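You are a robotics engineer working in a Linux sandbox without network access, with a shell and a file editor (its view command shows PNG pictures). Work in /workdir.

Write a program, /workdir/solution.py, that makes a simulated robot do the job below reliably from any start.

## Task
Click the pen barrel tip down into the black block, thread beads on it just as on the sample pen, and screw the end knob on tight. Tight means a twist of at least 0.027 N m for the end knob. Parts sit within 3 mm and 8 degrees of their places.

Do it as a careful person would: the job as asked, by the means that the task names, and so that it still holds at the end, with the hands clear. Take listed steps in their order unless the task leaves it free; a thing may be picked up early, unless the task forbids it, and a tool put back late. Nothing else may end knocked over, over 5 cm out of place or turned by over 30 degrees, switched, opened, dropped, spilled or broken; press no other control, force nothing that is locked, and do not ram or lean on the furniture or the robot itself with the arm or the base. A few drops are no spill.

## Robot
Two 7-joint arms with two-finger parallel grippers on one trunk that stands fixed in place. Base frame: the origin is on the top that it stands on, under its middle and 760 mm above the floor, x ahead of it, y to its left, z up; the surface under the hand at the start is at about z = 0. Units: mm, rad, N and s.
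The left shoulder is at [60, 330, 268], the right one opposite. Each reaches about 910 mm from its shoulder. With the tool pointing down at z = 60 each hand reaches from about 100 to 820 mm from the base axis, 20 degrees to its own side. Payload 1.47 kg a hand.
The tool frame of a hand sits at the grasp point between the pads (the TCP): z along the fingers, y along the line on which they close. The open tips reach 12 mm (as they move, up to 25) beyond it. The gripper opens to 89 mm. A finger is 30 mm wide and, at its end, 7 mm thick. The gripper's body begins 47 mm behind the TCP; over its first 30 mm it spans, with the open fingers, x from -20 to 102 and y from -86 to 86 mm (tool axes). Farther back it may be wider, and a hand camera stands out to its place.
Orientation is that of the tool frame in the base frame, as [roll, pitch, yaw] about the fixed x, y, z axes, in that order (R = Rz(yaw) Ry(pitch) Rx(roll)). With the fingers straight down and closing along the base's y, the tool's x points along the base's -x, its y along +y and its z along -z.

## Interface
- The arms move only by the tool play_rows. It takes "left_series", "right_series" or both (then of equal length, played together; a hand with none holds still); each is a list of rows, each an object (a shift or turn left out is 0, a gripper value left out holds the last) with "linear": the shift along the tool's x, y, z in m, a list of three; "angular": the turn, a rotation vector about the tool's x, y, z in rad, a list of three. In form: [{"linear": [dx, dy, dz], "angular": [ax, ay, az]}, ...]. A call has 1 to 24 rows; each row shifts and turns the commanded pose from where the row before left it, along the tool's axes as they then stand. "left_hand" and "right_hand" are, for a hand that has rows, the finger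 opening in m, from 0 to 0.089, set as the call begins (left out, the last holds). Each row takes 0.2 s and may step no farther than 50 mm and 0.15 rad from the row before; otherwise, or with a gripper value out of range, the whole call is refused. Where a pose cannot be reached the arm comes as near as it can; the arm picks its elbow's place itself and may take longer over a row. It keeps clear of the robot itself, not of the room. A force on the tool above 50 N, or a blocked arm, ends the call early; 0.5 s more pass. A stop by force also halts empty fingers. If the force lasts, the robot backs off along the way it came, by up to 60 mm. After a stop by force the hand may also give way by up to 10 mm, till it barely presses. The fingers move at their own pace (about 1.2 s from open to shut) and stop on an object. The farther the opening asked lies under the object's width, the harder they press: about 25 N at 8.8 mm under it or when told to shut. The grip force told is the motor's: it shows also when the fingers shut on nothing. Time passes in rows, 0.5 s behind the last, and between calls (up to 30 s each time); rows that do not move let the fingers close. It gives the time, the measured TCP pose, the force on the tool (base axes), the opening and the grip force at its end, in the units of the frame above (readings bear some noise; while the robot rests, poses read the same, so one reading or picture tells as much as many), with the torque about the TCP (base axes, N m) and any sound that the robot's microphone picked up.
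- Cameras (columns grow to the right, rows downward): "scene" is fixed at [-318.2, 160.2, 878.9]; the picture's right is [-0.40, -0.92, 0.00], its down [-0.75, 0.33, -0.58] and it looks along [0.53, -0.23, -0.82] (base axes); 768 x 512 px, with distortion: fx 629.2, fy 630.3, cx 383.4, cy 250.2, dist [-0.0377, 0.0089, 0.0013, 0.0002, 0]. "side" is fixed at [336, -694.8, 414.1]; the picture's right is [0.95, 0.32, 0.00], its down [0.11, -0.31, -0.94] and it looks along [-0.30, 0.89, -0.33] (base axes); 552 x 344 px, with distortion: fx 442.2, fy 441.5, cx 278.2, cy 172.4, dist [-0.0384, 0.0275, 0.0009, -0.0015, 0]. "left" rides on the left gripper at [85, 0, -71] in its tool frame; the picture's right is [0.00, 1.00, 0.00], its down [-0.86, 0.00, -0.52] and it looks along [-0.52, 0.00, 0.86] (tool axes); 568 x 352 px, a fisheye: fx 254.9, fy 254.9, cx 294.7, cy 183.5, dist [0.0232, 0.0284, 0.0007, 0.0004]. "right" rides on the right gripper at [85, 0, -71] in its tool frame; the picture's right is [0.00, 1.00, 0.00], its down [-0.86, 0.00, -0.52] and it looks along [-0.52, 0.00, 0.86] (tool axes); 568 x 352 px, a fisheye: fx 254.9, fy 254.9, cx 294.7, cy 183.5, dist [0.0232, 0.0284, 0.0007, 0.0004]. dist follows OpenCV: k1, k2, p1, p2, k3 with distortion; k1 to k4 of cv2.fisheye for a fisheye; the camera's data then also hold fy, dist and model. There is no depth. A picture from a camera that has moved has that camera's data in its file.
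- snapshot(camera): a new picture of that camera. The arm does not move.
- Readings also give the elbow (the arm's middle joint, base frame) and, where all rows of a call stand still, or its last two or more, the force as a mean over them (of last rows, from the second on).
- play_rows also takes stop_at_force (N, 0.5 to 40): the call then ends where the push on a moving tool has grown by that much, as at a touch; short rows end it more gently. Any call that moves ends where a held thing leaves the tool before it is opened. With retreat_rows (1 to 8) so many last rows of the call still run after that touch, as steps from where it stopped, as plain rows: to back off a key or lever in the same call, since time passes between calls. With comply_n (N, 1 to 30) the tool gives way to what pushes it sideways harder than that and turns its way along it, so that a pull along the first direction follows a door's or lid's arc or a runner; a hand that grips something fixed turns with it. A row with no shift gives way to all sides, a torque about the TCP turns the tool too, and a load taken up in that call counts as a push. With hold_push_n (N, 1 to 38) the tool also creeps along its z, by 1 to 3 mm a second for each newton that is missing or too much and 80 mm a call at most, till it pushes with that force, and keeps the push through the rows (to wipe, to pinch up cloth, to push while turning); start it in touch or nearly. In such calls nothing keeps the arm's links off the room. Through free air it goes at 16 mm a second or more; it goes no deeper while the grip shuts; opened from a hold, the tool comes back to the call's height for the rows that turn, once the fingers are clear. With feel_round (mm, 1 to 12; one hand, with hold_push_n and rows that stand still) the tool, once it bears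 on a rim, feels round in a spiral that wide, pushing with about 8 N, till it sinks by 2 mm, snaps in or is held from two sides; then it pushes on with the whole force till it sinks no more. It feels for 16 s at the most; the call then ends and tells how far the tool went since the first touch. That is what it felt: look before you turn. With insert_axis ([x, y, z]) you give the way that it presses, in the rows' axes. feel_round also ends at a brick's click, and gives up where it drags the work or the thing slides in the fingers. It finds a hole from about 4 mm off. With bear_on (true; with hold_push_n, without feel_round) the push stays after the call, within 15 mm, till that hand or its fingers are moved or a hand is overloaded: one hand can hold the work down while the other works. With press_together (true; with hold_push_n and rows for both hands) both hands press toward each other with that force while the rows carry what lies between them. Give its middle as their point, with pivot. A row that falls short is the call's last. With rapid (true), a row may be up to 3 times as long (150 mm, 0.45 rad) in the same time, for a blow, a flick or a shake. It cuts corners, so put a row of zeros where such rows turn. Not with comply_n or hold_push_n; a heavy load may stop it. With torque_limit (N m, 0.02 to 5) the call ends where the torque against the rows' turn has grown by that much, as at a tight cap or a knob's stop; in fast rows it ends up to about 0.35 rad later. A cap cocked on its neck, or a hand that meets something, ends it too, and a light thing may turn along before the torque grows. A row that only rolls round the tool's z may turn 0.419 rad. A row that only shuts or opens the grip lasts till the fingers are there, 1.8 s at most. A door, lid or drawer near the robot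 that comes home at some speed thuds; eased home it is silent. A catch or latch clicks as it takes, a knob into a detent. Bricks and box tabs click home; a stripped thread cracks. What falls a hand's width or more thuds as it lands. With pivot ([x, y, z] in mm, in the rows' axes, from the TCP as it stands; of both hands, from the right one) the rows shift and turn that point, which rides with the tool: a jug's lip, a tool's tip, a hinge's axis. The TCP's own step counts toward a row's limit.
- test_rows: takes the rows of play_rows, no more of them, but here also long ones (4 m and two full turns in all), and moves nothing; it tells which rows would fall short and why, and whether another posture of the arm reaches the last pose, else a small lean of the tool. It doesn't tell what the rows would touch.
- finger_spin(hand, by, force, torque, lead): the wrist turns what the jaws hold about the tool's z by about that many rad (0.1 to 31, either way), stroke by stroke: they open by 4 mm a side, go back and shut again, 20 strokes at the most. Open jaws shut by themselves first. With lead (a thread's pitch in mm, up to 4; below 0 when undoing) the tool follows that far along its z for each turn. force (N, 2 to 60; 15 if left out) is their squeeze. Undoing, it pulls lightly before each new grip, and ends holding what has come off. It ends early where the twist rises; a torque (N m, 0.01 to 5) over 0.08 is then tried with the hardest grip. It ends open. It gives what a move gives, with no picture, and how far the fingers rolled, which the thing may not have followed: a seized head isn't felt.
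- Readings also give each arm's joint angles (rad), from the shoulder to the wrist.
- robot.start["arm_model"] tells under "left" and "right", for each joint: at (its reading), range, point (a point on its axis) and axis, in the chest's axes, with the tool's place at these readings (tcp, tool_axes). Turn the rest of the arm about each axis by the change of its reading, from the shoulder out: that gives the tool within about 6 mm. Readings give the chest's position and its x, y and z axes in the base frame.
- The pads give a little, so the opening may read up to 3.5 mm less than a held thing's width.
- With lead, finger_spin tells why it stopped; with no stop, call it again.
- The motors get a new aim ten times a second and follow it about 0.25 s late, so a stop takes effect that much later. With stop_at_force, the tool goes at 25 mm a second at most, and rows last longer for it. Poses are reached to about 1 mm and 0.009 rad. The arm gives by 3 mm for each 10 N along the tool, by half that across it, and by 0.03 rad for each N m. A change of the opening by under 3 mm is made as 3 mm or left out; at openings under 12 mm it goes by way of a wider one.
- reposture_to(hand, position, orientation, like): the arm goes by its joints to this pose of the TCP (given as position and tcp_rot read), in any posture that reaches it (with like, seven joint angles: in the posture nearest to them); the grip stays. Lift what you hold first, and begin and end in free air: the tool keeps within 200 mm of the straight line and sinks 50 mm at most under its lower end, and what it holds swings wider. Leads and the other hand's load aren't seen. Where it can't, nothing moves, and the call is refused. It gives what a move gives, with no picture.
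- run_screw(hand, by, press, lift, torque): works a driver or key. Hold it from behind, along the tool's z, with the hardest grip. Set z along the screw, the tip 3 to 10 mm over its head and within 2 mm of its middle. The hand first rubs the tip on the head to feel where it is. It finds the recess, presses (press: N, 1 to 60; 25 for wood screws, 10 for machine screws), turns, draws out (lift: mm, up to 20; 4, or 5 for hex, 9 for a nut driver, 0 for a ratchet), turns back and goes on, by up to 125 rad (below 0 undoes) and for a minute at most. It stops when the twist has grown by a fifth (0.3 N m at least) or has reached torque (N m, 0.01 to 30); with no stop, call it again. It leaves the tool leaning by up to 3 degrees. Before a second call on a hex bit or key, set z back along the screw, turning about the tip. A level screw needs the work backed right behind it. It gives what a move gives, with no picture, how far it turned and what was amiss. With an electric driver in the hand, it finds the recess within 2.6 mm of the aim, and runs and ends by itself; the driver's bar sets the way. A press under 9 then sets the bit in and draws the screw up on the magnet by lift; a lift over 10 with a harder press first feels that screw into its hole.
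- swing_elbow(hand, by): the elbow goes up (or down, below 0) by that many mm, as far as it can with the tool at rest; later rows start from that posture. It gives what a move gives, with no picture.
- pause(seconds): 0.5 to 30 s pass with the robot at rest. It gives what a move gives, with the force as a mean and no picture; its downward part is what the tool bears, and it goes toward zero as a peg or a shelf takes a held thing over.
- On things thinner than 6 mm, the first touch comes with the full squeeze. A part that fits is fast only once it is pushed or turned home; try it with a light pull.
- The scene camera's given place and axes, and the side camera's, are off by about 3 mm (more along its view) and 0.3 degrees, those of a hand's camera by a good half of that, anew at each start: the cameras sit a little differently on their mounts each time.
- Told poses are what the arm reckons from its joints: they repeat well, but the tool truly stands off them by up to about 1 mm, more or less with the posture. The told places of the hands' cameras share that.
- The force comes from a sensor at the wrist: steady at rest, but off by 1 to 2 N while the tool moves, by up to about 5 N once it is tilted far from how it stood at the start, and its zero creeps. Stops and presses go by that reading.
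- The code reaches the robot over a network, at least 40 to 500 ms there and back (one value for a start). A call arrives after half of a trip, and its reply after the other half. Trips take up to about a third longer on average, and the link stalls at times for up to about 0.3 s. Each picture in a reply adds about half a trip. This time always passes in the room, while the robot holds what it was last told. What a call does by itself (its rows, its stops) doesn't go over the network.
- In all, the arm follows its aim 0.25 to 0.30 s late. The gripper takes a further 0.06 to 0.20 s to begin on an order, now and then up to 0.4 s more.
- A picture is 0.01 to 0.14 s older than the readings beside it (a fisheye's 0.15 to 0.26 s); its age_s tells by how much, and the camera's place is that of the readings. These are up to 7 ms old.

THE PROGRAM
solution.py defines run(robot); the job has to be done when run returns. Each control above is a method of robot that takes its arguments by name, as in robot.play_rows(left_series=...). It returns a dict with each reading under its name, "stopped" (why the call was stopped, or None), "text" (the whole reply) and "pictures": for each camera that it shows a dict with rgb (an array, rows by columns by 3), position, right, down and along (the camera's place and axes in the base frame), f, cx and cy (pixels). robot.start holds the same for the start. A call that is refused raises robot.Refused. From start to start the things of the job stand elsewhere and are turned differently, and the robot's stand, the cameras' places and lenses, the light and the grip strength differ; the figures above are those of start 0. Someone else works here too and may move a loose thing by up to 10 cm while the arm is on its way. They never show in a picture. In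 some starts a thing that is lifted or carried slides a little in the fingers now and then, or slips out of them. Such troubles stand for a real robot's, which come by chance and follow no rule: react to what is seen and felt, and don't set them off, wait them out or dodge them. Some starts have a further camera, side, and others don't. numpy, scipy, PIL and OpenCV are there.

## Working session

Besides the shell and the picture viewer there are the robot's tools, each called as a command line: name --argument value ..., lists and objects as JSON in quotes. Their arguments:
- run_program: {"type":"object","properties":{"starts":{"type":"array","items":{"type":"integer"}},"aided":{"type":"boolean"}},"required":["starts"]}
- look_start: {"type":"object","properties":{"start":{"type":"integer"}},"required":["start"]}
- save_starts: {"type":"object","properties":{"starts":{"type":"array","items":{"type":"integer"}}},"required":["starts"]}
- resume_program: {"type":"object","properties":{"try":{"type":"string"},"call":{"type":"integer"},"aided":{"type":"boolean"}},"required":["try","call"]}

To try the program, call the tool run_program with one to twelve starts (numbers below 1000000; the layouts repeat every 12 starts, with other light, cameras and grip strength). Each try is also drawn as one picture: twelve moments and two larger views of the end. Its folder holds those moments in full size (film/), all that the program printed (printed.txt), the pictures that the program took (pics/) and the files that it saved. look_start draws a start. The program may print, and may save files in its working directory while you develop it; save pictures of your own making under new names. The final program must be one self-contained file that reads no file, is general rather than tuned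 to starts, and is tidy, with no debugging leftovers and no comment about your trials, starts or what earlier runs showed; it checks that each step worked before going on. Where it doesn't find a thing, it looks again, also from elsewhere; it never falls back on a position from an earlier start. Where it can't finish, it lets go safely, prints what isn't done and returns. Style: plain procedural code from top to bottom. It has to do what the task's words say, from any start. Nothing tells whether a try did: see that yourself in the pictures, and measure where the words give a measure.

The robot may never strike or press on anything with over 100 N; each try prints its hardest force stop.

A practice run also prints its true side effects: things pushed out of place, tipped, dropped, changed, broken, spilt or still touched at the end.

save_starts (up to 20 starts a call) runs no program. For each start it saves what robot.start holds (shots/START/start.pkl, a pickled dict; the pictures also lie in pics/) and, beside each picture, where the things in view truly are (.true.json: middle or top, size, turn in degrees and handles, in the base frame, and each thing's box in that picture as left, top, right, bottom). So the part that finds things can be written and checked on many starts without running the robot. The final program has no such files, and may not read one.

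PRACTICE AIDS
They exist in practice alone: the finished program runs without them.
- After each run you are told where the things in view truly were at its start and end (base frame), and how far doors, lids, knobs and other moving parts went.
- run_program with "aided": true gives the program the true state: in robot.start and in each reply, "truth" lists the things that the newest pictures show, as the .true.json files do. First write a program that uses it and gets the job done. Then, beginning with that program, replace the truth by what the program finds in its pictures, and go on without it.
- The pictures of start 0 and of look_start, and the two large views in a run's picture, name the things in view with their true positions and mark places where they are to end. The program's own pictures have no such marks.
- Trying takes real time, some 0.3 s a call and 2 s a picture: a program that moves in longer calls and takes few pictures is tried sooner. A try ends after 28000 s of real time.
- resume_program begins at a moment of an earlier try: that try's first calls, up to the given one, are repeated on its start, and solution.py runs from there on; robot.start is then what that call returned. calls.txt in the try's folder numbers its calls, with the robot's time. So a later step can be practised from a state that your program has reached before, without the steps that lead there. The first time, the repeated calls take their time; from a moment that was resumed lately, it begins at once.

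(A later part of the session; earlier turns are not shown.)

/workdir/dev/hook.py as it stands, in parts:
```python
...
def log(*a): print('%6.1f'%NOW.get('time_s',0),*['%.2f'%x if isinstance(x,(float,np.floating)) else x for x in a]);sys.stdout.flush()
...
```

run_program --starts '[192,193,194,195,196,197,198,199,200,201,202,203]' --aided true

```text
start 192: the program ran to its end; ended at 3940 s after 2413 calls; force stops 0; side effects: none; picture: runs/035_start192/film.png
truly, at the start (base frame, mm): steel pen block middle [164.0, 2.0, 24.0], turned -104.0 degrees; round bead middle [79.0, 159.0, 12.0], turned -94.0 degrees; spacer bead middle [42.0, 246.0, 9.0], turned -94.0 degrees; round bead middle [125.0, 198.0, 12.0], turned -94.0 degrees; spacer bead middle [33.0, 121.0, 9.0], turned -94.0 degrees; round bead middle [85.0, 243.0, 12.0], turned -94.0 degrees; spacer bead middle [122.0, 156.0, 9.0], turned -94.0 degrees; round bead middle [39.0, 204.0, 12.0], turned -94.0 degrees; spacer bead middle [76.0, 117.0, 9.0], turned -94.0 degrees; round bead middle [118.0, 114.0, 12.0], turned -94.0 degrees; pen barrel middle [93.0, -114.0, 20.0], turned -144.0 degrees; end knob middle [82.0, 201.0, 13.0], turned -94.0 degrees; rubber stamp middle [480.0, 550.0, 39.0], turned -80.0 degrees; ink pad middle [460.0, 680.0, 8.0], turned -90.0 degrees; order card middle [270.0, 610.0, 0.0], turned -86.0 degrees; beaded pen middle [481.0, 70.0, 13.0], turned -108.0 degrees
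truly, at the end (base frame, mm): steel pen block middle [164.0, 2.0, 24.0], turned -104.0 degrees; round bead middle [164.0, 2.0, 103.0], turned -105.0 degrees; spacer bead middle [42.0, 247.0, 9.0], turned -94.0 degrees; round bead middle [164.0, 3.0, 120.0], turned -153.0 degrees; spacer bead middle [164.0, 3.0, 128.0], turned -122.0 degrees; round bead middle [145.0, 64.0, 6.0], turned -127.0 degrees; spacer bead middle [163.0, 3.0, 144.0], turned -17.0 degrees; round bead middle [163.0, 2.0, 136.0], turned 37.0 degrees; spacer bead middle [164.0, 3.0, 112.0], turned -175.0 degrees; round bead middle [118.0, 114.0, 12.0], turned -94.0 degrees; pen barrel middle [164.0, 2.0, 96.0], turned 135.0 degrees; end knob middle [82.0, 201.0, 13.0], turned -94.0 degrees; rubber stamp middle [480.0, 550.0, 39.0], turned -80.0 degrees; ink pad middle [460.0, 680.0, 8.0], turned -90.0 degrees; filled resin mould middle [505.0, -450.0, 7.0], turned -90.0 degrees; postal scale middle [310.0, -510.0, 9.0], turned -90.0 degrees
truly, parts that move: flamingo pencil pouch flap turns from 0 (shut) to 40 (open) degrees: -0 at the start, -0 to -0 on the way, -0 at the end; flamingo pencil pouch zip slider slides from 0 (shut) to 209 (open) mm: 0 at the start, 0 to 0 on the way, 0 at the end; mesh zip pouch flap turns from 0 (shut) to 40 (open) degrees: -0 at the start, -0 to -0 on the way, -0 at the end; stapler arm turns from 0 (shut) to 9 (open) degrees: -0 at the start, -0 to -0 on the way, -0 at the end

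start 193: the program ran to its end; ended at 3514 s after 1544 calls; force stops 0; side effects: none; picture: runs/035_start193/film.png
truly, at the start (base frame, mm): steel pen block middle [103.0, 18.0, 24.0], turned -94.0 degrees; round bead middle [85.0, 149.0, 12.0], turned -87.0 degrees; spacer bead middle [39.0, 231.0, 9.0], turned -87.0 degrees; round bead middle [126.0, 193.0, 12.0], turned -87.0 degrees; spacer bead middle [44.0, 105.0, 9.0], turned -87.0 degrees; round bead middle [82.0, 233.0, 12.0], turned -87.0 degrees; spacer bead middle [128.0, 151.0, 9.0], turned -87.0 degrees; round bead middle [40.0, 189.0, 12.0], turned -87.0 degrees; spacer bead middle [87.0, 107.0, 9.0], turned -87.0 degrees; round bead middle [130.0, 109.0, 12.0], turned -87.0 degrees; pen barrel middle [90.0, -115.0, 20.0], turned 179.0 degrees; end knob middle [83.0, 191.0, 13.0], turned -87.0 degrees; sample pen middle [202.0, 140.0, 100.0], turned -90.0 degrees; rubber stamp middle [480.0, 550.0, 39.0], turned -80.0 degrees; flamingo pencil pouch flap middle [340.0, 72.0, 13.0], turned to -0.0 degrees (shut 0.0, open 40.0); gem painting kit middle [417.0, 11.0, 10.0], turned -90.0 degrees
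truly, at the end (base frame, mm): steel pen block middle [103.0, 18.0, 24.0], turned -94.0 degrees; round bead middle [102.0, 18.0, 103.0], turned 157.0 degrees; spacer bead middle [102.0, 18.0, 112.0], turned 65.0 degrees; round bead middle [103.0, 18.0, 120.0], turned -123.0 degrees; spacer bead middle [103.0, 19.0, 128.0], turned -168.0 degrees; round bead middle [102.0, 18.0, 136.0], turned 64.0 degrees; spacer bead middle [102.0, 18.0, 144.0], turned -112.0 degrees; round bead middle [101.0, 18.0, 152.0], turned -45.0 degrees; spacer bead middle [101.0, 18.0, 161.0], turned -115.0 degrees; round bead middle [101.0, 18.0, 169.0], turned -63.0 degrees; pen barrel middle [103.0, 18.0, 96.0], turned 143.0 degrees; end knob middle [102.0, 18.0, 183.0], turned 41.0 degrees; ink pad middle [460.0, 680.0, 8.0], turned -90.0 degrees; filled resin mould middle [505.0, -450.0, 7.0], turned -90.0 degrees; postal scale middle [310.0, -510.0, 9.0], turned -90.0 degrees; order card middle [270.0, 610.0, 0.0], turned -86.0 degrees
truly, parts that move: flamingo pencil pouch flap turns from 0 (shut) to 40 (open) degrees: -0 at the start, -0 to -0 on the way, -0 at the end; flamingo pencil pouch zip slider slides from 0 (shut) to 209 (open) mm: 0 at the start, 0 to 0 on the way, 0 at the end; mesh zip pouch flap turns from 0 (shut) to 40 (open) degrees: -0 at the start, -0 to -0 on the way, -0 at the end; stapler arm turns from 0 (shut) to 9 (open) degrees: -0 at the start, -0 to -0 on the way, -0 at the end

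start 194: the program ran to its end; ended at 1642 s after 984 calls; force stops 0; side effects: none; picture: runs/035_start194/film.png
truly, at the start (base frame, mm): steel pen block middle [90.0, -77.0, 24.0], turned -90.0 degrees; round bead middle [22.0, 130.0, 12.0], turned -95.0 degrees; spacer bead middle [-13.0, 218.0, 9.0], turned -95.0 degrees; round bead middle [69.0, 168.0, 12.0], turned -95.0 degrees; spacer bead middle [-24.0, 92.0, 9.0], turned -95.0 degrees; round bead middle [30.0, 214.0, 12.0], turned -95.0 degrees; spacer bead middle [65.0, 126.0, 9.0], turned -95.0 degrees; round bead middle [-17.0, 176.0, 12.0], turned -95.0 degrees; spacer bead middle [19.0, 88.0, 9.0], turned -95.0 degrees; round bead middle [61.0, 84.0, 12.0], turned -95.0 degrees; pen barrel middle [79.0, -187.0, 20.0], turned -160.0 degrees; end knob middle [26.0, 172.0, 13.0], turned -95.0 degrees; beaded pen middle [431.0, 20.0, 13.0], turned -108.0 degrees; blossom lanyard middle [484.0, 65.0, 6.0], turned -90.0 degrees; macrame kit middle [485.0, 147.0, 16.0], turned -90.0 degrees; gel pen middle [442.0, 129.0, 8.0], turned 56.0 degrees
truly, at the end (base frame, mm): steel pen block middle [90.0, -77.0, 24.0], turned -90.0 degrees; round bead middle [79.0, -60.0, 54.0], turned 111.0 degrees; spacer bead middle [-13.0, 218.0, 9.0], turned -95.0 degrees; round bead middle [69.0, 168.0, 12.0], turned -95.0 degrees; spacer bead middle [-26.0, 106.0, 9.0], turned -92.0 degrees; round bead middle [30.0, 214.0, 12.0], turned -95.0 degrees; spacer bead middle [65.0, 126.0, 9.0], turned -95.0 degrees; round bead middle [-17.0, 176.0, 12.0], turned -95.0 degrees; spacer bead middle [-10.0, 149.0, 9.0], turned -96.0 degrees; round bead middle [61.0, 85.0, 12.0], turned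 -95.0 degrees; pen barrel middle [90.0, -78.0, 95.0], turned 149.0 degrees; end knob middle [26.0, 172.0, 13.0], turned -95.0 degrees; badge press lever middle [772.0, 630.0, 250.0], turned to -80.0 degrees (shut -80.0, open 6.0); rubber stamp middle [430.0, 500.0, 39.0], turned -80.0 degrees; ink pad middle [410.0, 630.0, 8.0], turned -90.0 degrees; filled resin mould middle [455.0, -500.0, 7.0], turned -90.0 degrees
truly, parts that move: badge press lever turns from -80 (shut) to 6 (open) degrees: -80 at the start, -80 to -80 on the way, -80 at the end; flamingo pencil pouch flap turns from 0 (shut) to 40 (open) degrees: -0 at the start, -0 to -0 on the way, -0 at the end; flamingo pencil pouch zip slider slides from 0 (shut) to 209 (open) mm: 0 at the start, 0 to 0 on the way, 0 at the end; stapler arm turns from 0 (shut) to 9 (open) degrees: -0 at the start, -0 to -0 on the way, -0 at the end; mesh zip pouch flap turns from 0 (shut) to 40 (open) degrees: -0 at the start, -0 to -0 on the way, -0 at the end

start 195: the program ran to its end; ended at 763 s after 475 calls; force stops 0; side effects: none; picture: runs/035_start195/film.png
truly, at the start (base frame, mm): steel pen block middle [103.0, -61.0, 24.0], turned -74.0 degrees; round bead middle [19.0, 135.0, 12.0], turned -91.0 degrees; spacer bead middle [-23.0, 219.0, 9.0], turned -91.0 degrees; round bead middle [63.0, 176.0, 12.0], turned -91.0 degrees; spacer bead middle [-25.0, 93.0, 9.0], turned -91.0 degrees; round bead middle [20.0, 219.0, 12.0], turned -91.0 degrees; spacer bead middle [62.0, 134.0, 9.0], turned -91.0 degrees; round bead middle [-23.0, 177.0, 12.0], turned -91.0 degrees; spacer bead middle [18.0, 93.0, 9.0], turned -91.0 degrees; round bead middle [61.0, 92.0, 12.0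], turned -91.0 degrees; pen barrel middle [-39.0, -155.0, 20.0], turned 147.0 degrees; end knob middle [20.0, 177.0, 13.0], turned -91.0 degrees; rubber stamp middle [430.0, 500.0, 39.0], turned -80.0 degrees; ink pad middle [410.0, 630.0, 8.0], turned -90.0 degrees; beaded pen middle [431.0, 20.0, 13.0], turned -108.0 degrees; badge blank middle [590.0, 540.0, 3.0], turned -90.0 degrees
truly, at the end (base frame, mm): steel pen block middle [103.0, -61.0, 24.0], turned -74.0 degrees; round bead middle [103.0, -61.0, 103.0], turned -77.0 degrees; spacer bead middle [103.0, -61.0, 112.0], turned -112.0 degrees; round bead middle [103.0, -61.0, 120.0], turned -116.0 degrees; spacer bead middle [104.0, -62.0, 144.0], turned 156.0 degrees; round bead middle [103.0, -61.0, 136.0], turned -10.0 degrees; spacer bead middle [103.0, -61.0, 128.0], turned -105.0 degrees; round bead middle [103.0, -62.0, 152.0], turned -87.0 degrees; spacer bead middle [103.0, -62.0, 161.0], turned -139.0 degrees; round bead middle [104.0, -62.0, 169.0], turned -139.0 degrees; pen barrel middle [103.0, -61.0, 96.0], turned 99.0 degrees; end knob middle [104.0, -61.0, 183.0], turned -104.0 degrees; badge press lever middle [772.0, 630.0, 250.0], turned to -80.0 degrees (shut -80.0, open 6.0); rubber stamp middle [430.0, 500.0, 39.0], turned -80.0 degrees; ink pad middle [410.0, 630.0, 8.0], turned -90.0 degrees; filled resin mould middle [455.0, -500.0, 7.0], turned -90.0 degrees
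truly, parts that move: badge press lever turns from -80 (shut) to 6 (open) degrees: -80 at the start, -80 to -80 on the way, -80 at the end; flamingo pencil pouch flap turns from 0 (shut) to 40 (open) degrees: -0 at the start, -0 to -0 on the way, -0 at the end; flamingo pencil pouch zip slider slides from 0 (shut) to 209 (open) mm: 0 at the start, 0 to 0 on the way, 0 at the end; stapler arm turns from 0 (shut) to 9 (open) degrees: -0 at the start, -0 to -0 on the way, -0 at the end; mesh zip pouch flap turns from 0 (shut) to 40 (open) degrees: -0 at the start, -0 to -0 on the way, -0 at the end

start 196: the program ran to its end; ended at 925 s after 569 calls; force stops 0; side effects: none; picture: runs/035_start196/film.png
truly, at the start (base frame, mm): steel pen block middle [159.0, -9.0, 24.0], turned -110.0 degrees; round bead middle [59.0, 150.0, 12.0], turned -72.0 degrees; spacer bead middle [-9.0, 216.0, 9.0], turned -72.0 degrees; round bead middle [86.0, 203.0, 12.0], turned -72.0 degrees; spacer bead middle [31.0, 96.0, 9.0], turned -72.0 degrees; round bead middle [32.0, 230.0, 12.0], turned -72.0 degrees; spacer bead middle [100.0, 163.0, 9.0], turned -72.0 degrees; round bead middle [5.0, 176.0, 12.0], turned -72.0 degrees; spacer bead middle [72.0, 110.0, 9.0], turned -72.0 degrees; round bead middle [113.0, 124.0, 12.0], turned -72.0 degrees; pen barrel middle [90.0, -124.0, 20.0], turned 148.0 degrees; end knob middle [45.0, 190.0, 13.0], turned -72.0 degrees; rubber stamp middle [480.0, 550.0, 39.0], turned -80.0 degrees; sample pen middle [202.0, 140.0, 100.0], turned -90.0 degrees; flamingo pencil pouch flap middle [340.0, 72.0, 13.0], turned to -0.0 degrees (shut 0.0, open 40.0); flamingo pencil pouch zip slider middle [396.0, 169.0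, 25.0], slid to 0.0 (shut 0.0, open 209.0)
truly, at the end (base frame, mm): steel pen block middle [159.0, -9.0, 24.0], turned -110.0 degrees; round bead middle [159.0, -9.0, 103.0], turned -117.0 degrees; spacer bead middle [159.0, -9.0, 161.0], turned -113.0 degrees; round bead middle [159.0, -9.0, 120.0], turned -31.0 degrees; spacer bead middle [160.0, -9.0, 144.0], turned -130.0 degrees; round bead middle [159.0, -8.0, 136.0], turned -74.0 degrees; spacer bead middle [159.0, -9.0, 128.0], turned 118.0 degrees; round bead middle [159.0, -9.0, 152.0], turned -109.0 degrees; spacer bead middle [159.0, -10.0, 112.0], turned -117.0 degrees; round bead middle [159.0, -9.0, 169.0], turned -45.0 degrees; pen barrel middle [159.0, -9.0, 96.0], turned 125.0 degrees; end knob middle [159.0, -9.0, 183.0], turned -31.0 degrees; rubber stamp middle [480.0, 550.0, 39.0], turned -80.0 degrees; ink pad middle [460.0, 680.0, 8.0], turned -90.0 degrees; filled resin mould middle [505.0, -450.0, 7.0], turned -90.0 degrees; badge blank middle [640.0, 590.0, 3.0], turned -90.0 degrees
truly, parts that move: flamingo pencil pouch flap turns from 0 (shut) to 40 (open) degrees: -0 at the start, -0 to -0 on the way, -0 at the end; flamingo pencil pouch zip slider slides from 0 (shut) to 209 (open) mm: 0 at the start, 0 to 0 on the way, 0 at the end; badge press lever turns from -80 (shut) to 6 (open) degrees: -80 at the start, -80 to -80 on the way, -80 at the end; mesh zip pouch zip slider slides from 0 (shut) to 181 (open) mm: 0 at the start, 0 to 0 on the way, 0 at the end; mesh zip pouch flap turns from 0 (shut) to 40 (open) degrees: -0 at the start, -0 to -0 on the way, -0 at the end

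start 197: the program ran to its end; ended at 1531 s after 858 calls; force stops 0; side effects: none; picture: runs/035_start197/film.png
truly, at the start (base frame, mm): steel pen block middle [107.0, -65.0, 24.0], turned -107.0 degrees; round bead middle [6.0, 131.0, 12.0], turned -93.0 degrees; spacer bead middle [-33.0, 217.0, 9.0], turned -93.0 degrees; round bead middle [51.0, 171.0, 12.0], turned -93.0 degrees; spacer bead middle [-39.0, 92.0, 9.0], turned -93.0 degrees; round bead middle [10.0, 215.0, 12.0], turned -93.0 degrees; spacer bead middle [49.0, 129.0, 9.0], turned -93.0 degrees; round bead middle [-35.0, 175.0, 12.0], turned -93.0 degrees; spacer bead middle [4.0, 89.0, 9.0], turned -93.0 degrees; round bead middle [47.0, 87.0, 12.0], turned -93.0 degrees; pen barrel middle [40.0, -167.0, 20.0], turned -164.0 degrees; end knob middle [8.0, 173.0, 13.0], turned -93.0 degrees; rubber stamp middle [430.0, 500.0, 39.0], turned -80.0 degrees; ink pad middle [410.0, 630.0, 8.0], turned -90.0 degrees; beaded pen middle [431.0, 20.0, 13.0], turned -108.0 degrees; flamingo pencil pouch zip slider middle [346.0, 119.0, 25.0], slid to 0.0 (shut 0.0, open 209.0)
truly, at the end (base frame, mm): steel pen block middle [107.0, -65.0, 24.0], turned -107.0 degrees; round bead middle [108.0, -64.0, 103.0], turned -58.0 degrees; spacer bead middle [108.0, -64.0, 112.0], turned -83.0 degrees; round bead middle [108.0, -65.0, 120.0], turned -103.0 degrees; spacer bead middle [109.0, -64.0, 144.0], turned -136.0 degrees; round bead middle [109.0, -64.0, 136.0], turned -24.0 degrees; spacer bead middle [108.0, -64.0, 128.0], turned -112.0 degrees; round bead middle [108.0, -64.0, 152.0], turned -120.0 degrees; spacer bead middle [109.0, -64.0, 161.0], turned 160.0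 degrees; round bead middle [109.0, -64.0, 169.0], turned -136.0 degrees; pen barrel middle [108.0, -64.0, 96.0], turned -171.0 degrees; end knob middle [108.0, -64.0, 183.0], turned -95.0 degrees; badge press lever middle [772.0, 630.0, 250.0], turned to -80.0 degrees (shut -80.0, open 6.0); rubber stamp middle [430.0, 500.0, 39.0], turned -80.0 degrees; ink pad middle [410.0, 630.0, 8.0], turned -90.0 degrees; filled resin mould middle [455.0, -500.0, 7.0], turned -90.0 degrees
truly, parts that move: flamingo pencil pouch zip slider slides from 0 (shut) to 209 (open) mm: 0 at the start, 0 to 0 on the way, 0 at the end; badge press lever turns from -80 (shut) to 6 (open) degrees: -80 at the start, -80 to -80 on the way, -80 at the end; flamingo pencil pouch flap turns from 0 (shut) to 40 (open) degrees: -0 at the start, -0 to -0 on the way, -0 at the end; mesh zip pouch zip slider slides from 0 (shut) to 181 (open) mm: 0 at the start, 0 to 0 on the way, 0 at the end

start 198: the program ran to its end; ended at 1879 s after 1130 calls; force stops 0; side effects: none; picture: runs/035_start198/film.png
truly, at the start (base frame, mm): steel pen block middle [108.0, 11.0, 24.0], turned -89.0 degrees; round bead middle [55.0, 155.0, 12.0], turned -101.0 degrees; spacer bead middle [29.0, 245.0, 9.0], turned -101.0 degrees; round bead middle [105.0, 187.0, 12.0], turned -101.0 degrees; spacer bead middle [4.0, 122.0, 9.0], turned -101.0 degrees; round bead middle [71.0, 237.0, 12.0], turned -101.0 degrees; spacer bead middle [97.0, 146.0, 9.0], turned -101.0 degrees; round bead middle [21.0, 204.0, 12.0], turned -101.0 degrees; spacer bead middle [47.0, 113.0, 9.0], turned -101.0 degrees; round bead middle [89.0, 105.0, 12.0], turned -101.0 degrees; pen barrel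 middle [142.0, -113.0, 20.0], turned 155.0 degrees; end knob middle [63.0, 196.0, 13.0], turned -101.0 degrees; sample pen middle [202.0, 140.0, 100.0], turned -90.0 degrees; flamingo pencil pouch flap middle [340.0, 72.0, 13.0], turned to -0.0 degrees (shut 0.0, open 40.0); gem painting kit middle [417.0, 11.0, 10.0], turned -90.0 degrees; flamingo pencil pouch zip slider middle [396.0, 169.0, 25.0], slid to 0.0 (shut 0.0, open 209.0)
truly, at the end (base frame, mm): steel pen block middle [108.0, 11.0, 24.0], turned -89.0 degrees; round bead middle [108.0, 11.0, 103.0], turned -70.0 degrees; spacer bead middle [107.0, 11.0, 161.0], turned -125.0 degrees; round bead middle [108.0, 11.0, 120.0], turned 35.0 degrees; spacer bead middle [108.0, 10.0, 144.0], turned 131.0 degrees; round bead middle [107.0, 11.0, 136.0], turned 42.0 degrees; spacer bead middle [108.0, 11.0, 128.0], turned -135.0 degrees; round bead middle [108.0, 11.0, 152.0], turned 107.0 degrees; spacer bead middle [108.0, 11.0, 112.0], turned -151.0 degrees; round bead middle [108.0, 11.0, 169.0], turned 163.0 degrees; pen barrel middle [108.0, 11.0, 96.0], turned 137.0 degrees; end knob middle [108.0, 11.0, 183.0], turned -70.0 degrees; rubber stamp middle [480.0, 550.0, 39.0], turned -80.0 degrees; ink pad middle [460.0, 680.0, 8.0], turned -90.0 degrees; filled resin mould middle [505.0, -450.0, 7.0], turned -90.0 degrees; postal scale middle [310.0, -510.0, 9.0], turned -90.0 degrees
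truly, parts that move: flamingo pencil pouch flap turns from 0 (shut) to 40 (open) degrees: -0 at the start, -0 to -0 on the way, -0 at the end; flamingo pencil pouch zip slider slides from 0 (shut) to 209 (open) mm: 0 at the start, 0 to 0 on the way, 0 at the end; badge press lever turns from -80 (shut) to 6 (open) degrees: -80 at the start, -80 to -80 on the way, -80 at the end; mesh zip pouch flap turns from 0 (shut) to 40 (open) degrees: -0 at the start, -0 to -0 on the way, -0 at the end

start 199: the program ran to its end; ended at 1079 s after 620 calls; force stops 0; side effects: none; picture: runs/035_start199/film.png
truly, at the start (base frame, mm): steel pen block middle [166.0, 9.0, 24.0], turned -105.0 degrees; round bead middle [19.0, 138.0, 12.0], turned -82.0 degrees; spacer bead middle [-35.0, 215.0, 9.0], turned -82.0 degrees; round bead middle [56.0, 185.0, 12.0], turned -82.0 degrees; spacer bead middle [-18.0, 91.0, 9.0], turned -82.0 degrees; round bead middle [7.0, 221.0, 12.0], turned -82.0 degrees; spacer bead middle [61.0, 144.0, 9.0], turned -82.0 degrees; round bead middle [-29.0, 174.0, 12.0], turned -82.0 degrees; spacer bead middle [24.0, 96.0, 9.0], turned -82.0 degrees; round bead middle [67.0, 102.0, 12.0], turned -82.0 degrees; pen barrel middle [43.0, -113.0, 20.0], turned 160.0 degrees; end knob middle [13.0, 180.0, 13.0], turned -82.0 degrees; sample pen middle [202.0, 140.0, 100.0], turned -90.0 degrees; flamingo pencil pouch flap middle [340.0, 72.0, 13.0], turned to -0.0 degrees (shut 0.0, open 40.0); gem painting kit middle [417.0, 11.0, 10.0], turned -90.0 degrees; beaded pen middle [481.0, 70.0, 13.0], turned -108.0 degrees
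truly, at the end (base frame, mm): steel pen block middle [166.0, 9.0, 24.0], turned -105.0 degrees; round bead middle [65.0, 167.0, 12.0], turned -65.0 degrees; spacer bead middle [-35.0, 216.0, 9.0], turned -82.0 degrees; round bead middle [56.0, 186.0, 12.0], turned -82.0 degrees; spacer bead middle [-18.0, 91.0, 9.0], turned -82.0 degrees; round bead middle [8.0, 221.0, 12.0], turned -82.0 degrees; spacer bead middle [61.0, 144.0, 9.0], turned -82.0 degrees; round bead middle [-29.0, 174.0, 12.0], turned -82.0 degrees; spacer bead middle [25.0, 97.0, 9.0], turned -82.0 degrees; round bead middle [67.0, 102.0, 12.0], turned -82.0 degrees; pen barrel middle [166.0, 9.0, 95.0], turned 136.0 degrees; end knob middle [13.0, 180.0, 13.0], turned -82.0 degrees; rubber stamp middle [480.0, 550.0, 39.0], turned -80.0 degrees; ink pad middle [460.0, 680.0, 8.0], turned -90.0 degrees; filled resin mould middle [505.0, -450.0, 7.0], turned -90.0 degrees; badge blank middle [640.0, 590.0, 3.0], turned -90.0 degrees
truly, parts that move: flamingo pencil pouch flap turns from 0 (shut) to 40 (open) degrees: -0 at the start, -0 to -0 on the way, -0 at the end; flamingo pencil pouch zip slider slides from 0 (shut) to 209 (open) mm: 0 at the start, 0 to 0 on the way, 0 at the end; stapler arm turns from 0 (shut) to 9 (open) degrees: -0 at the start, -0 to -0 on the way, -0 at the end; mesh zip pouch zip slider slides from 0 (shut) to 181 (open) mm: 0 at the start, 0 to 0 on the way, 0 at the end; mesh zip pouch flap turns from 0 (shut) to 40 (open) degrees: -0 at the start, -0 to -0 on the way, -0 at the end

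start 200: the program ran to its end; ended at 2177 s after 1337 calls; force stops 0; side effects: none; picture: runs/035_start200/film.png
truly, at the start (base frame, mm): steel pen block middle [139.0, 5.0, 24.0], turned -119.0 degrees; round bead middle [34.0, 138.0, 12.0], turned -86.0 degrees; spacer bead middle [-15.0, 218.0, 9.0], turned -86.0 degrees; round bead middle [74.0, 183.0, 12.0], turned -86.0 degrees; spacer bead middle [-5.0, 93.0, 9.0], turned -86.0 degrees; round bead middle [28.0, 222.0, 12.0], turned -86.0 degrees; spacer bead middle [77.0, 141.0, 9.0], turned -86.0 degrees; round bead middle [-12.0, 177.0, 12.0], turned -86.0 degrees; spacer bead middle [37.0, 96.0, 9.0], turned -86.0 degrees; round bead middle [80.0, 100.0, 12.0], turned -86.0 degrees; pen barrel middle [40.0, -93.0, 20.0], turned -176.0 degrees; end knob middle [31.0, 180.0, 13.0], turned -86.0 degrees; rubber stamp middle [480.0, 550.0, 39.0], turned -80.0 degrees; small eraser middle [421.0, 289.0, 5.0], turned -17.0 degrees; ink pad middle [460.0, 680.0, 8.0], turned -90.0 degrees; order card middle [270.0, 610.0, 0.0], turned -86.0 degrees
truly, at the end (base frame, mm): steel pen block middle [139.0, 5.0, 24.0], turned -119.0 degrees; round bead middle [138.0, 4.0, 103.0], turned -59.0 degrees; spacer bead middle [138.0, 4.0, 112.0], turned 33.0 degrees; round bead middle [138.0, 5.0, 120.0], turned -37.0 degrees; spacer bead middle [138.0, 4.0, 144.0], turned -127.0 degrees; round bead middle [138.0, 4.0, 136.0], turned 53.0 degrees; spacer bead middle [138.0, 4.0, 128.0], turned -124.0 degrees; round bead middle [137.0, 4.0, 152.0], turned -111.0 degrees; spacer bead middle [138.0, 4.0, 161.0], turned -116.0 degrees; round bead middle [126.0, 180.0, 7.0], turned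 71.0 degrees; pen barrel middle [138.0, 5.0, 95.0], turned -178.0 degrees; end knob middle [30.0, 180.0, 13.0], turned -85.0 degrees; rubber stamp middle [480.0, 550.0, 39.0], turned -80.0 degrees; ink pad middle [460.0, 680.0, 8.0], turned -90.0 degrees; filled resin mould middle [505.0, -450.0, 7.0], turned -90.0 degrees; badge blank middle [640.0, 590.0, 3.0], turned -90.0 degrees
truly, parts that move: flamingo pencil pouch flap turns from 0 (shut) to 40 (open) degrees: -0 at the start, -0 to -0 on the way, -0 at the end; flamingo pencil pouch zip slider slides from 0 (shut) to 209 (open) mm: 0 at the start, 0 to 0 on the way, 0 at the end; mesh zip pouch flap turns from 0 (shut) to 40 (open) degrees: -0 at the start, -0 to -0 on the way, -0 at the end; postal scale tare button slides from 0 (shut) to 2 (open) mm: -0 at the start, -0 to -0 on the way, -0 at the end; badge press lever turns from -80 (shut) to 6 (open) degrees: -80 at the start, -80 to -80 on the way, -80 at the end

start 201: the program ran to its end; ended at 1020 s after 535 calls; force stops 0; side effects: none; picture: runs/035_start201/film.png
truly, at the start (base frame, mm): steel pen block middle [168.0, -3.0, 24.0], turned -99.0 degrees; round bead middle [61.0, 136.0, 12.0], turned -76.0 degrees; spacer bead middle [-1.0, 207.0, 9.0], turned -76.0 degrees; round bead middle [92.0, 187.0, 12.0], turned -76.0 degrees; spacer bead middle [29.0, 85.0, 9.0], turned -76.0 degrees; round bead middle [40.0, 218.0, 12.0], turned -76.0 degrees; spacer bead middle [103.0, 147.0, 9.0], turned -76.0 degrees; round bead middle [9.0, 167.0, 12.0], turned -76.0 degrees; spacer bead middle [71.0, 96.0, 9.0], turned -76.0 degrees; round bead middle [113.0, 106.0, 12.0], turned -76.0 degrees; pen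 barrel middle [129.0, -106.0, 20.0], turned 177.0 degrees; end knob middle [51.0, 177.0, 13.0], turned -76.0 degrees; rubber stamp middle [480.0, 550.0, 39.0], turned -80.0 degrees; ink pad middle [460.0, 680.0, 8.0], turned -90.0 degrees; small eraser middle [421.0, 289.0, 5.0], turned -17.0 degrees; order card middle [270.0, 610.0, 0.0], turned -86.0 degrees
truly, at the end (base frame, mm): steel pen block middle [168.0, -3.0, 24.0], turned -99.0 degrees; round bead middle [168.0, -3.0, 103.0], turned -48.0 degrees; spacer bead middle [167.0, -3.0, 112.0], turned 90.0 degrees; round bead middle [168.0, -3.0, 120.0], turned -66.0 degrees; spacer bead middle [167.0, -3.0, 144.0], turned -96.0 degrees; round bead middle [167.0, -3.0, 136.0], turned 56.0 degrees; spacer bead middle [167.0, -3.0, 128.0], turned -91.0 degrees; round bead middle [168.0, -3.0, 152.0], turned -112.0 degrees; spacer bead middle [168.0, -3.0, 161.0], turned -23.0 degrees; round bead middle [168.0, -3.0, 169.0], turned -65.0 degrees; pen barrel middle [168.0, -3.0, 96.0], turned 140.0 degrees; end knob middle [168.0, -3.0, 183.0], turned -77.0 degrees; rubber stamp middle [480.0, 550.0, 39.0], turned -80.0 degrees; ink pad middle [460.0, 680.0, 8.0], turned -90.0 degrees; filled resin mould middle [505.0, -450.0, 7.0], turned -90.0 degrees; postal scale middle [310.0, -510.0, 9.0], turned -90.0 degrees
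truly, parts that move: flamingo pencil pouch flap turns from 0 (shut) to 40 (open) degrees: -0 at the start, -0 to -0 on the way, -0 at the end; flamingo pencil pouch zip slider slides from 0 (shut) to 209 (open) mm: 0 at the start, 0 to 0 on the way, 0 at the end; badge press lever turns from -80 (shut) to 6 (open) degrees: -80 at the start, -80 to -80 on the way, -80 at the end; mesh zip pouch flap turns from 0 (shut) to 40 (open) degrees: -0 at the start, -0 to -0 on the way, -0 at the end

start 202: the program ran to its end; ended at 1277 s after 782 calls; force stops 0; side effects: none; picture: runs/035_start202/film.png
truly, at the start (base frame, mm): steel pen block middle [143.0, -21.0, 24.0], turned -102.0 degrees; round bead middle [36.0, 138.0, 12.0], turned -78.0 degrees; spacer bead middle [-23.0, 212.0, 9.0], turned -78.0 degrees; round bead middle [70.0, 188.0, 12.0], turned -78.0 degrees; spacer bead middle [3.0, 88.0, 9.0], turned -78.0 degrees; round bead middle [19.0, 220.0, 12.0], turned -78.0 degrees; spacer bead middle [79.0, 147.0, 9.0], turned -78.0 degrees; round bead middle [-14.0, 171.0, 12.0], turned -78.0 degrees; spacer bead middle [45.0, 97.0, 9.0], turned -78.0 degrees; round bead middle [87.0, 106.0, 12.0], turned -78.0 degrees; pen barrel middle [111.0, -119.0, 20.0], turned -162.0 degrees; end knob middle [28.0, 179.0, 13.0], turned -78.0 degrees; beaded pen middle [481.0, 70.0, 13.0], turned -108.0 degrees; satin pouch middle [461.0, 30.0, 2.0], turned -90.0 degrees; gem painting kit middle [417.0, 11.0, 10.0], turned -90.0 degrees; flamingo pencil pouch zip slider middle [396.0, 169.0, 25.0], slid to 0.0 (shut 0.0, open 209.0)
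truly, at the end (base frame, mm): steel pen block middle [143.0, -21.0, 24.0], turned -102.0 degrees; round bead middle [143.0, -21.0, 103.0], turned -59.0 degrees; spacer bead middle [143.0, -21.0, 112.0], turned 96.0 degrees; round bead middle [143.0, -22.0, 120.0], turned -42.0 degrees; spacer bead middle [142.0, -21.0, 144.0], turned -27.0 degrees; round bead middle [143.0, -21.0, 136.0], turned 46.0 degrees; spacer bead middle [143.0, -21.0, 128.0], turned -134.0 degrees; round bead middle [143.0, -21.0, 152.0], turned -129.0 degrees; spacer bead middle [143.0, -21.0, 161.0], turned -122.0 degrees; round bead middle [143.0, -21.0, 169.0], turned 46.0 degrees; pen barrel middle [143.0, -21.0, 96.0], turned 125.0 degrees; end knob middle [143.0, -21.0, 183.0], turned -107.0 degrees; rubber stamp middle [480.0, 550.0, 39.0], turned -80.0 degrees; ink pad middle [460.0, 680.0, 8.0], turned -90.0 degrees; filled resin mould middle [505.0, -450.0, 7.0], turned -90.0 degrees; badge blank middle [640.0, 590.0, 3.0], turned -90.0 degrees
truly, parts that move: flamingo pencil pouch zip slider slides from 0 (shut) to 209 (open) mm: 0 at the start, 0 to 0 on the way, 0 at the end; flamingo pencil pouch flap turns from 0 (shut) to 40 (open) degrees: -0 at the start, -0 to -0 on the way, -0 at the end; badge press lever turns from -80 (shut) to 6 (open) degrees: -80 at the start, -80 to -80 on the way, -80 at the end; mesh zip pouch flap turns from 0 (shut) to 40 (open) degrees: -0 at the start, -0 to -0 on the way, -0 at the end; stapler arm turns from 0 (shut) to 9 (open) degrees: -0 at the start, -0 to -0 on the way, -0 at the end

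start 203: the program ran to its end; ended at 1997 s after 1030 calls; force stops 0; side effects: none; picture: runs/035_start203/film.png
truly, at the start (base frame, mm): steel pen block middle [163.0, 11.0, 24.0], turned -101.0 degrees; round bead middle [35.0, 149.0, 12.0], turned -83.0 degrees; spacer bead middle [-18.0, 227.0, 9.0], turned -83.0 degrees; round bead middle [73.0, 196.0, 12.0], turned -83.0 degrees; spacer bead middle [-3.0, 102.0, 9.0], turned -83.0 degrees; round bead middle [25.0, 232.0, 12.0], turned -83.0 degrees; spacer bead middle [78.0, 154.0, 9.0], turned -83.0 degrees; round bead middle [-13.0, 186.0, 12.0], turned -83.0 degrees; spacer bead middle [40.0, 107.0, 9.0], turned -83.0 degrees; round bead middle [83.0, 112.0, 12.0], turned -83.0 degrees; pen barrel middle [54.0, -120.0, 20.0], turned -174.0 degrees; end knob middle [30.0, 191.0, 13.0], turned -83.0 degrees; rubber stamp middle [480.0, 550.0, 39.0], turned -80.0 degrees; beaded pen middle [481.0, 70.0, 13.0], turned -108.0 degrees; gem painting kit middle [417.0, 11.0, 10.0], turned -90.0 degrees; satin pouch middle [461.0, 30.0, 2.0], turned -90.0 degrees
truly, at the end (base frame, mm): steel pen block middle [163.0, 11.0, 24.0], turned -101.0 degrees; round bead middle [455.0, 86.0, 9.0], turned 76.0 degrees; spacer bead middle [-18.0, 228.0, 9.0], turned -83.0 degrees; round bead middle [72.0, 196.0, 12.0], turned -83.0 degrees; spacer bead middle [-3.0, 103.0, 9.0], turned -83.0 degrees; round bead middle [25.0, 233.0, 12.0], turned -83.0 degrees; spacer bead middle [77.0, 155.0, 9.0], turned -83.0 degrees; round bead middle [-13.0, 186.0, 12.0], turned -83.0 degrees; spacer bead middle [39.0, 108.0, 9.0], turned -83.0 degrees; round bead middle [82.0, 113.0, 12.0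], turned -83.0 degrees; pen barrel middle [164.0, 11.0, 95.0], turned 138.0 degrees; end knob middle [30.0, 191.0, 13.0], turned -83.0 degrees; rubber stamp middle [480.0, 550.0, 39.0], turned -80.0 degrees; ink pad middle [460.0, 680.0, 8.0], turned -90.0 degrees; filled resin mould middle [505.0, -450.0, 7.0], turned -90.0 degrees; badge blank middle [640.0, 590.0, 3.0], turned -90.0 degrees
truly, parts that move: flamingo pencil pouch flap turns from 0 (shut) to 40 (open) degrees: -0 at the start, -0 to -0 on the way, -0 at the end; flamingo pencil pouch zip slider slides from 0 (shut) to 209 (open) mm: 0 at the start, 0 to 0 on the way, 0 at the end; badge press lever turns from -80 (shut) to 6 (open) degrees: -80 at the start, -80 to -80 on the way, -80 at the end; mesh zip pouch flap turns from 0 (shut) to 40 (open) degrees: -0 at the start, -0 to -0 on the way, -0 at the end
```

```bash
cd /workdir; cat > sm.sh <<'E'
#!/bin/bash
# sm.sh NNN start from to [regex]
grep -E "${5:-fetch|rake |raked|carry|closer \[|no handling|unreach|SLIP|Not|Done|CRASH| grip |felt|put |no floor|near }" runs/$1_start$2/log.txt | grep -v drift | sed 's/np.float32//g; s/np.float64//g; s/array//g; s/[()]//g; s/\([0-9]\.[0-9]\)[0-9]*/\1/g; s/  */ /g; s/, / /g' | awk -v a=$3 -v b=$4 '($1+0>=a && $1+0<=b)||/^[NDC]/' | cut -c1-${W:-170}
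E
chmod +x sm.sh; for s in 192 193 194 195 196 197 198 199 200 201 202 203; do echo -n "$s: "; grep SLIP runs/035_start$s/log.txt | sed 's/stopped.*//; s/  */ /g' | tr '\n' ';'; echo; done; echo; ./sm.sh 035 199 0 2000 | head -30
```

```text
192:  231.6 SLIP on purpose [126.1 200.3 301.2] 0.00; 514.9 SLIP on purpose [167.7 0.3 280.7] 0.86;2300.2 SLIP on purpose [117.4 155.1 301.5] 0.00;
193:  223.8 SLIP on purpose [ 83.2 150.4 301. ] 0.00; 538.5 SLIP on purpose [ 96.7 52.3 281.2] 0.26;1395.0 SLIP on purpose [ 41.4 104.5 301.3] 0.00;
194:  161.1 SLIP on purpose [ 83.7 -63. 281.3] 0.79;
195:  218.4 SLIP [101.8 -60.3 223.4] ;
196:  239.9 SLIP on purpose [ 97.6 160.9 300.6] 0.00;
197:  517.1 SLIP on purpose [ 11.7 122.9 301.6] 0.00; 615.5 SLIP on purpose [ 11.9 121.5 300.1] 0.00; 748.2 SLIP on purpose [-33.8 172.8 301.2] 0.00;
198:  243.3 SLIP on purpose [107.3 189.5 301.3] 0.00; 604.2 SLIP on purpose [ 98.3 65.7 282. ] 0.41; 881.1 SLIP on purpose [ 92. 104.4 281.3] 0.14;
199:  213.4 SLIP on purpose [ 16.5 140.1 301.4] 0.00;
200:  289.6 SLIP on purpose [ 31. 153.7 281.8] 0.18; 434.2 SLIP on purpose [ 71.6 186.1 301.7] 0.00;1178.9 SLIP on purpose [153.1 -14.3 281.3] 0.93;
201:  270.3 SLIP on purpose [113. 132.2 280.5] 0.15;
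202:  204.2 SLIP on purpose [-20.6 208.1 301.4] 0.00; 600.7 SLIP on purpose [ 83.8 109.7 300.6] 0.00; 945.8 SLIP on purpose [ 90.8 111. 281.3] 0.21;
203:  202.7 SLIP on purpose [ 34.5 152.4 301.1] 0.00; 313.5 SLIP on purpose [167.2 6.8 281.5] 0.89;

 114.3 barrel near [ 20.3 -104.5 19.5 -20.8] 4.3 TRUE pen b [43.0 -113.0 20.0] off [ 0.7 -0.5 -0.5] tilt 90
 194.2 fetch round [ 19.0 136.8 6. ] 2.3 [0. 0. 1.] attempt 0
 201.2 near round [0.5 0.6 0. ] [1.9 1.8 1.2] [ 74. -34. 10.] misfit 0.2 TRUE round [19.0 138.0 12.0] off [ 0.6 -0.5 -0.5] tilt 0
 208.8 grip 15.6 floor 0.3 now 0.3 [-0.2 -0.2 0.4]
 213.4 SLIP on purpose [ 16.5 140.1 301.4] 0.0
 230.8 felt 1.3 of 11.0
 289.3 closer [ 64.8 166.2 6. ] [ 64.9 167.2 11.5 ] 1.5 [0. 0. 1.] 0.7 1.5 'TRUE round [65.0 167.0 12.0] off [-0. 0.3 -0.5] tilt 0'
 289.3 fetch round [ 64.9 167.2 6. ] 1.5 [0. 0. 1.] attempt 0
 289.3 no handling [ 64.9 167.2 6. ]
 350.1 closer [ 64.1 167.1 6. ] [ 64.8 167.2  11.5 ] 1.8 [0. 0. 1.] 0.6 1.3 'TRUE round [65.0 167.0 12.0] off [-0.1 0.2 -0.5] tilt 0'
 350.1 fetch round [ 64.8 167.2 6. ] 1.8 [0. 0. 1.] attempt 1
 350.1 no handling [ 64.8 167.2 6. ]
 411.0 closer [ 65.7 166.5 6. ] [ 65.5  167.4 11.5 ] 1.7 [0. 0. 1.] 0.7 1.3 'TRUE round [65.0 167.0 12.0] off [ 0.5 0.5 -0.5] tilt 0'
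 411.0 fetch round [ 65.5 167.4 6. ] 1.7 [0. 0. 1.] attempt 2
 411.0 no handling [ 63.9 166.7 6. ]
 471.1 closer [ 64.6 167.6 6. ] [ 64.5 167.4 11.5 ] 1.9 [0. 0. 1.] 0.8 1.4 'TRUE round [65.0 167.0 12.0] off [-0.5 0.5 -0.5] tilt 0'
 471.1 fetch round [ 64.5 167.4 6. ] 1.9 [0. 0. 1.] attempt 3
 471.1 no handling [ 64.5 167.4 6. ]
 528.1 closer [ 64.1 167.8 6. ] [ 63.9 167.3  11.5 ] 1.7 [0. 0. 1.] 0.8 1.4 'TRUE round [65.0 167.0 12.0] off [-1.1 0.3 -0.5] tilt 0'
 528.1 fetch round [ 63.9 167.3 6. ] 1.7 [0. 0. 1.] attempt 4
 528.1 no handling [ 63.9 167.3 6. ]
 578.2 closer [ 63.6 167.5 6. ] [ 64.5 167.7 11.5 ] 2.4 [0. 0. 1.] 0.8 2.0 'TRUE round [65.0 167.0 12.0] off [-0.5 0.7 -0.5] tilt 0'
 578.2 fetch round [ 64.5 167.7 6. ] 2.4 [0. 0. 1.] attempt 5
 578.2 no handling [ 64.5 167.7 6. ]
 632.3 closer [ 63.4 166.3 6. ] [ 64.2 167.5 11.5 ] 2.3 [0. 0. 1.] 0.9 2.1 'TRUE round [65.0 167.0 12.0] off [-0.8 0.5 -0.5] tilt 0'
 632.3 fetch round [ 64.2 167.5 6. ] 2.3 [0. 0. 1.] attempt 6
 632.3 no handling [ 64.2 167.5 6. ]
 690.9 closer [ 63.4 166.6 6. ] [ 64.5  167.5 11.5 ] 1.9 [0. 0. 1.] 0.8 1.6 'TRUE round [65.0 167.0 12.0] off [-0.5 0.5 -0.5] tilt 0'
 690.9 fetch round [ 64.5 167.5 6. ] 1.9 [0. 0. 1.] attempt 7
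 690.9 no handling [ 64.5 167.5 6. ]
```

```bash
cd /workdir; W=160 ./sm.sh 035 192 500 2400 'fetch|rake |raked|carry|closer \[|no handling|SLIP|Not|Done|CRASH| grip |put |no floor' | head -44; echo; W=160 ./sm.sh 035 194 160 700 'fetch|rake |raked|carry|closer \[|no handling|SLIP|Not|Done|CRASH| grip |put |no floor|want round' | head -14
```

```text
 508.0 grip 14.8 floor 0.3 now 0.5 [ 0.5 -0.1 0.6]
 514.9 SLIP on purpose [167.7 0.3 280.7] 0.8
 627.5 closer [170.4 62.3 0. ] [169.3  63.6 7.7 ] 1.8 [0.5  0.8 0. ] 0.3 1.2 'TRUE round [169.0 64.0 7.0] off [ 0.3 -0.4 0.7] tilt 90'
 627.5 fetch round [169.3 63.6 0. ] 1.8 [0.5  0.8 0. ] attempt 0
 627.5 rake right [169.3 63.6 0. ] [-27.7 16. 0. ]
 648.1 raked [-27.5 16.3 -8.2] [0.8 1.7 0.6] None
 740.8 closer [165.4 67.9 0. ] [164.1 67.6 7.7 ] 1.9 [0.5  0.8 0. ] 0.2 1.3 'TRUE round [164.0 68.0 7.0] off [ 0.2 -0.4 0.7] tilt 90'
 740.8 fetch round [164.1 67.6 0. ] 1.9 [0.5  0.8 0. ] attempt 1
 740.8 rake right [164.1 67.6 0. ] [-17.3 10. 0. ]
 759.8 raked [-17.8 10.3 -4.0] [0.7 1.5 0.6] None
 898.3 closer [158.5 72.4 0. ] [159.4 71.5 7.7 ] 1.7 [0.5  0.8 0. ] 0.3 1.2 'TRUE round [160.0 72.0 7.0] off [-0.5 -0.5 0.7] tilt 90'
 898.3 fetch round [159.4 71.5 0. ] 1.7 [0.5  0.8 0. ] attempt 2
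 898.3 rake right [159.4 71.5 0. ] [-30.9 8.2 0. ]
 917.3 raked [-31.5 9.2 -8.4] [0.4 1.6 0.7] None
1059.5 closer [144.7 64.4 0. ] [144.8 63.9 5.5 ] 2.3 [0. 0. 1.] 0.6 1.8 'TRUE round [145.0 64.0 6.0] off [-0.2 -0. -0.5] tilt 0'
1059.5 fetch round [144.8 63.9 0. ] 2.3 [0. 0. 1.] attempt 3
1188.3 closer [143.9 63.2 0. ] [144.4 63.8 5.5 ] 2.2 [0. 0. 1.] 0.5 2.3 'TRUE round [145.0 64.0 6.0] off [-0.6 -0.2 -0.5] tilt 0'
1188.3 fetch round [144.4 63.8 0. ] 2.2 [0. 0. 1.] attempt 4
1326.9 closer [144.2 63.4 0. ] [144.5 63.6 5.5 ] 2.0 [0. 0. 1.] 0.5 2.4 'TRUE round [145.0 64.0 6.0] off [-0.5 -0.3 -0.5] tilt 0'
1326.9 fetch round [144.5 63.6 0. ] 2.0 [0. 0. 1.] attempt 5
1438.0 closer [ 90.7 -120.8 0. ] None
1583.1 closer [144.1 63.1 0. ] [144.5 63.8 5.5 ] 2.0 [0. 0. 1.] 0.6 2.1 'TRUE round [145.0 64.0 6.0] off [-0.4 -0.1 -0.5] tilt 0'
1583.1 fetch round [144.5 63.8 0. ] 2.0 [0. 0. 1.] attempt 7
1736.0 closer [182.1 104.0 0. ] None
1853.9 closer [145.4 64.1 0. ] [145.0 63.6 5.5 ] 2.2 [0. 0. 1.] 0.4 1.9 'TRUE round [145.0 64.0 6.0] off [ 0. -0.3 -0.5] tilt 0'
1853.9 fetch round [145.0 63.6 0. ] 2.2 [0. 0. 1.] attempt 9
1963.8 closer [144.7 64.6 0. ] [144.7 63.6  5.5 ] 2.1 [0. 0. 1.] 0.6 2.1 'TRUE round [145.0 64.0 6.0] off [-0.2 -0.4 -0.5] tilt 0'
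1963.8 fetch round [144.7 63.6 0. ] 2.1 [0. 0. 1.] attempt 10
2092.1 closer [189.5 100.1 0. ] None
2178.2 closer [189.1 105.9 0. ] None
2249.6 fetch round [ 38.0 204.5 6. ] 2.9 [0. 0. 1.] attempt 13
2264.2 grip 16.0 floor 0.2 now 0.3 [ 0.9 -0.1 0.4]
2282.7 fetch spacer [120.4 155.5 6. ] 1.7 [0. 0. 1.] attempt 0
2296.4 grip 12.8 floor 0.4 now 0.5 [ 0.7 -0.1 0.5]
2300.2 SLIP on purpose [117.4 155.1 301.5] 0.0
Not done: threading the beads screwing the knob on tight. Reason: the next part round cannot be found or taken.

 161.1 SLIP on purpose [ 83.7 -63. 281.3] 0.7
 224.6 want round [ 79.6 -59.6 53.5 ] axis [0. 0. 1.] misfit 0.6 ratings [1.8 1.6 1.4] [ 81. -38. -5.] TRUE round [79.0 -60.0 54.0] off [ 0.6 0.4 -0.5] tilt 180
 224.6 want round [ 69.5 167.9 11.5 ] axis [0. 0. 1.] misfit 0.2 ratings [2.9 2.3 2.2] [84. 42. 65.] TRUE round [69.0 168.0 12.0] off [ 0.6 -0. -0.5] tilt 0
 224.6 want round [ 30.5 213.2 11.5 ] axis [0. 0. 1.] misfit 0.5 ratings [2.1 1.7 1.8] [71. 4. 5.] TRUE round [30.0 214.0 12.0] off [ 0.6 -0.7 -0.5] tilt 0
 224.6 want round [-15.9 175.1 11.5 ] axis [0. 0. 1.] misfit 0.6 ratings [2.4 2.1 1.7] [87. 46. 4.] TRUE round [-17.0 176.0 12.0] off [ 1. -0.8 -0.5] tilt 0
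 224.6 want round [62.1 84.2 11.5 ] axis [0. 0. 1.] misfit 1.6 ratings [3.0 2.5 2.2] [ 80. 59. -61.] TRUE round [61.0 84.0 12.0] off [ 1.1 0.2 -0.5] tilt 0
 264.5 closer [ 79.6 -59.6 48. ] [ 78.5 -60.4 53.5 ] 1.7 [0. 0. 1.] 0.9 1.1 'TRUE round [79.0 -60.0 54.0] off [-0.5 -0.5 -0.5] tilt 180'
 264.5 fetch round [ 78.5 -60.4 48. ] 1.7 [0. 0. 1.] attempt 0
 264.5 no handling [ 77.6 -59.9 48. ]
 316.6 want round [ 79.5 -59.8 53.5 ] axis [0. 0. 1.] misfit 1.3 ratings [1.9 2.4 1.7] [ 84. -28. -4.] TRUE round [79.0 -60.0 54.0] off [ 0.5 0.2 -0.5] tilt 180
 316.6 want round [ 69.2 168.2 11.5 ] axis [0. 0. 1.] misfit 0.1 ratings [2.7 2.4 2.1] [84. 43. 65.] TRUE round [69.0 168.0 12.0] off [ 0.3 0.2 -0.5] tilt 0
 316.6 want round [ 30.4 213.6 11.5 ] axis [0. 0. 1.] misfit 0.5 ratings [1.9 1.7 1.6] [70. 4. 5.] TRUE round [30.0 214.0 12.0] off [ 0.4 -0.3 -0.5] tilt 0
 316.6 want round [-16.2 175.6 11.5 ] axis [0. 0. 1.] misfit 0.7 ratings [2.3 2.0 1.7] [87. 41. 3.] TRUE round [-17.0 176.0 12.0] off [ 0.8 -0.3 -0.5] tilt 0
 316.6 want round [61.9 84.5 11.5 ] axis [0. 0. 1.] misfit 1.5 ratings [2.8 2.5 2.1] [ 79. 59. -59.] TRUE round [61.0 84.0 12.0] off [ 0.9 0.5 -0.5] tilt 0
```

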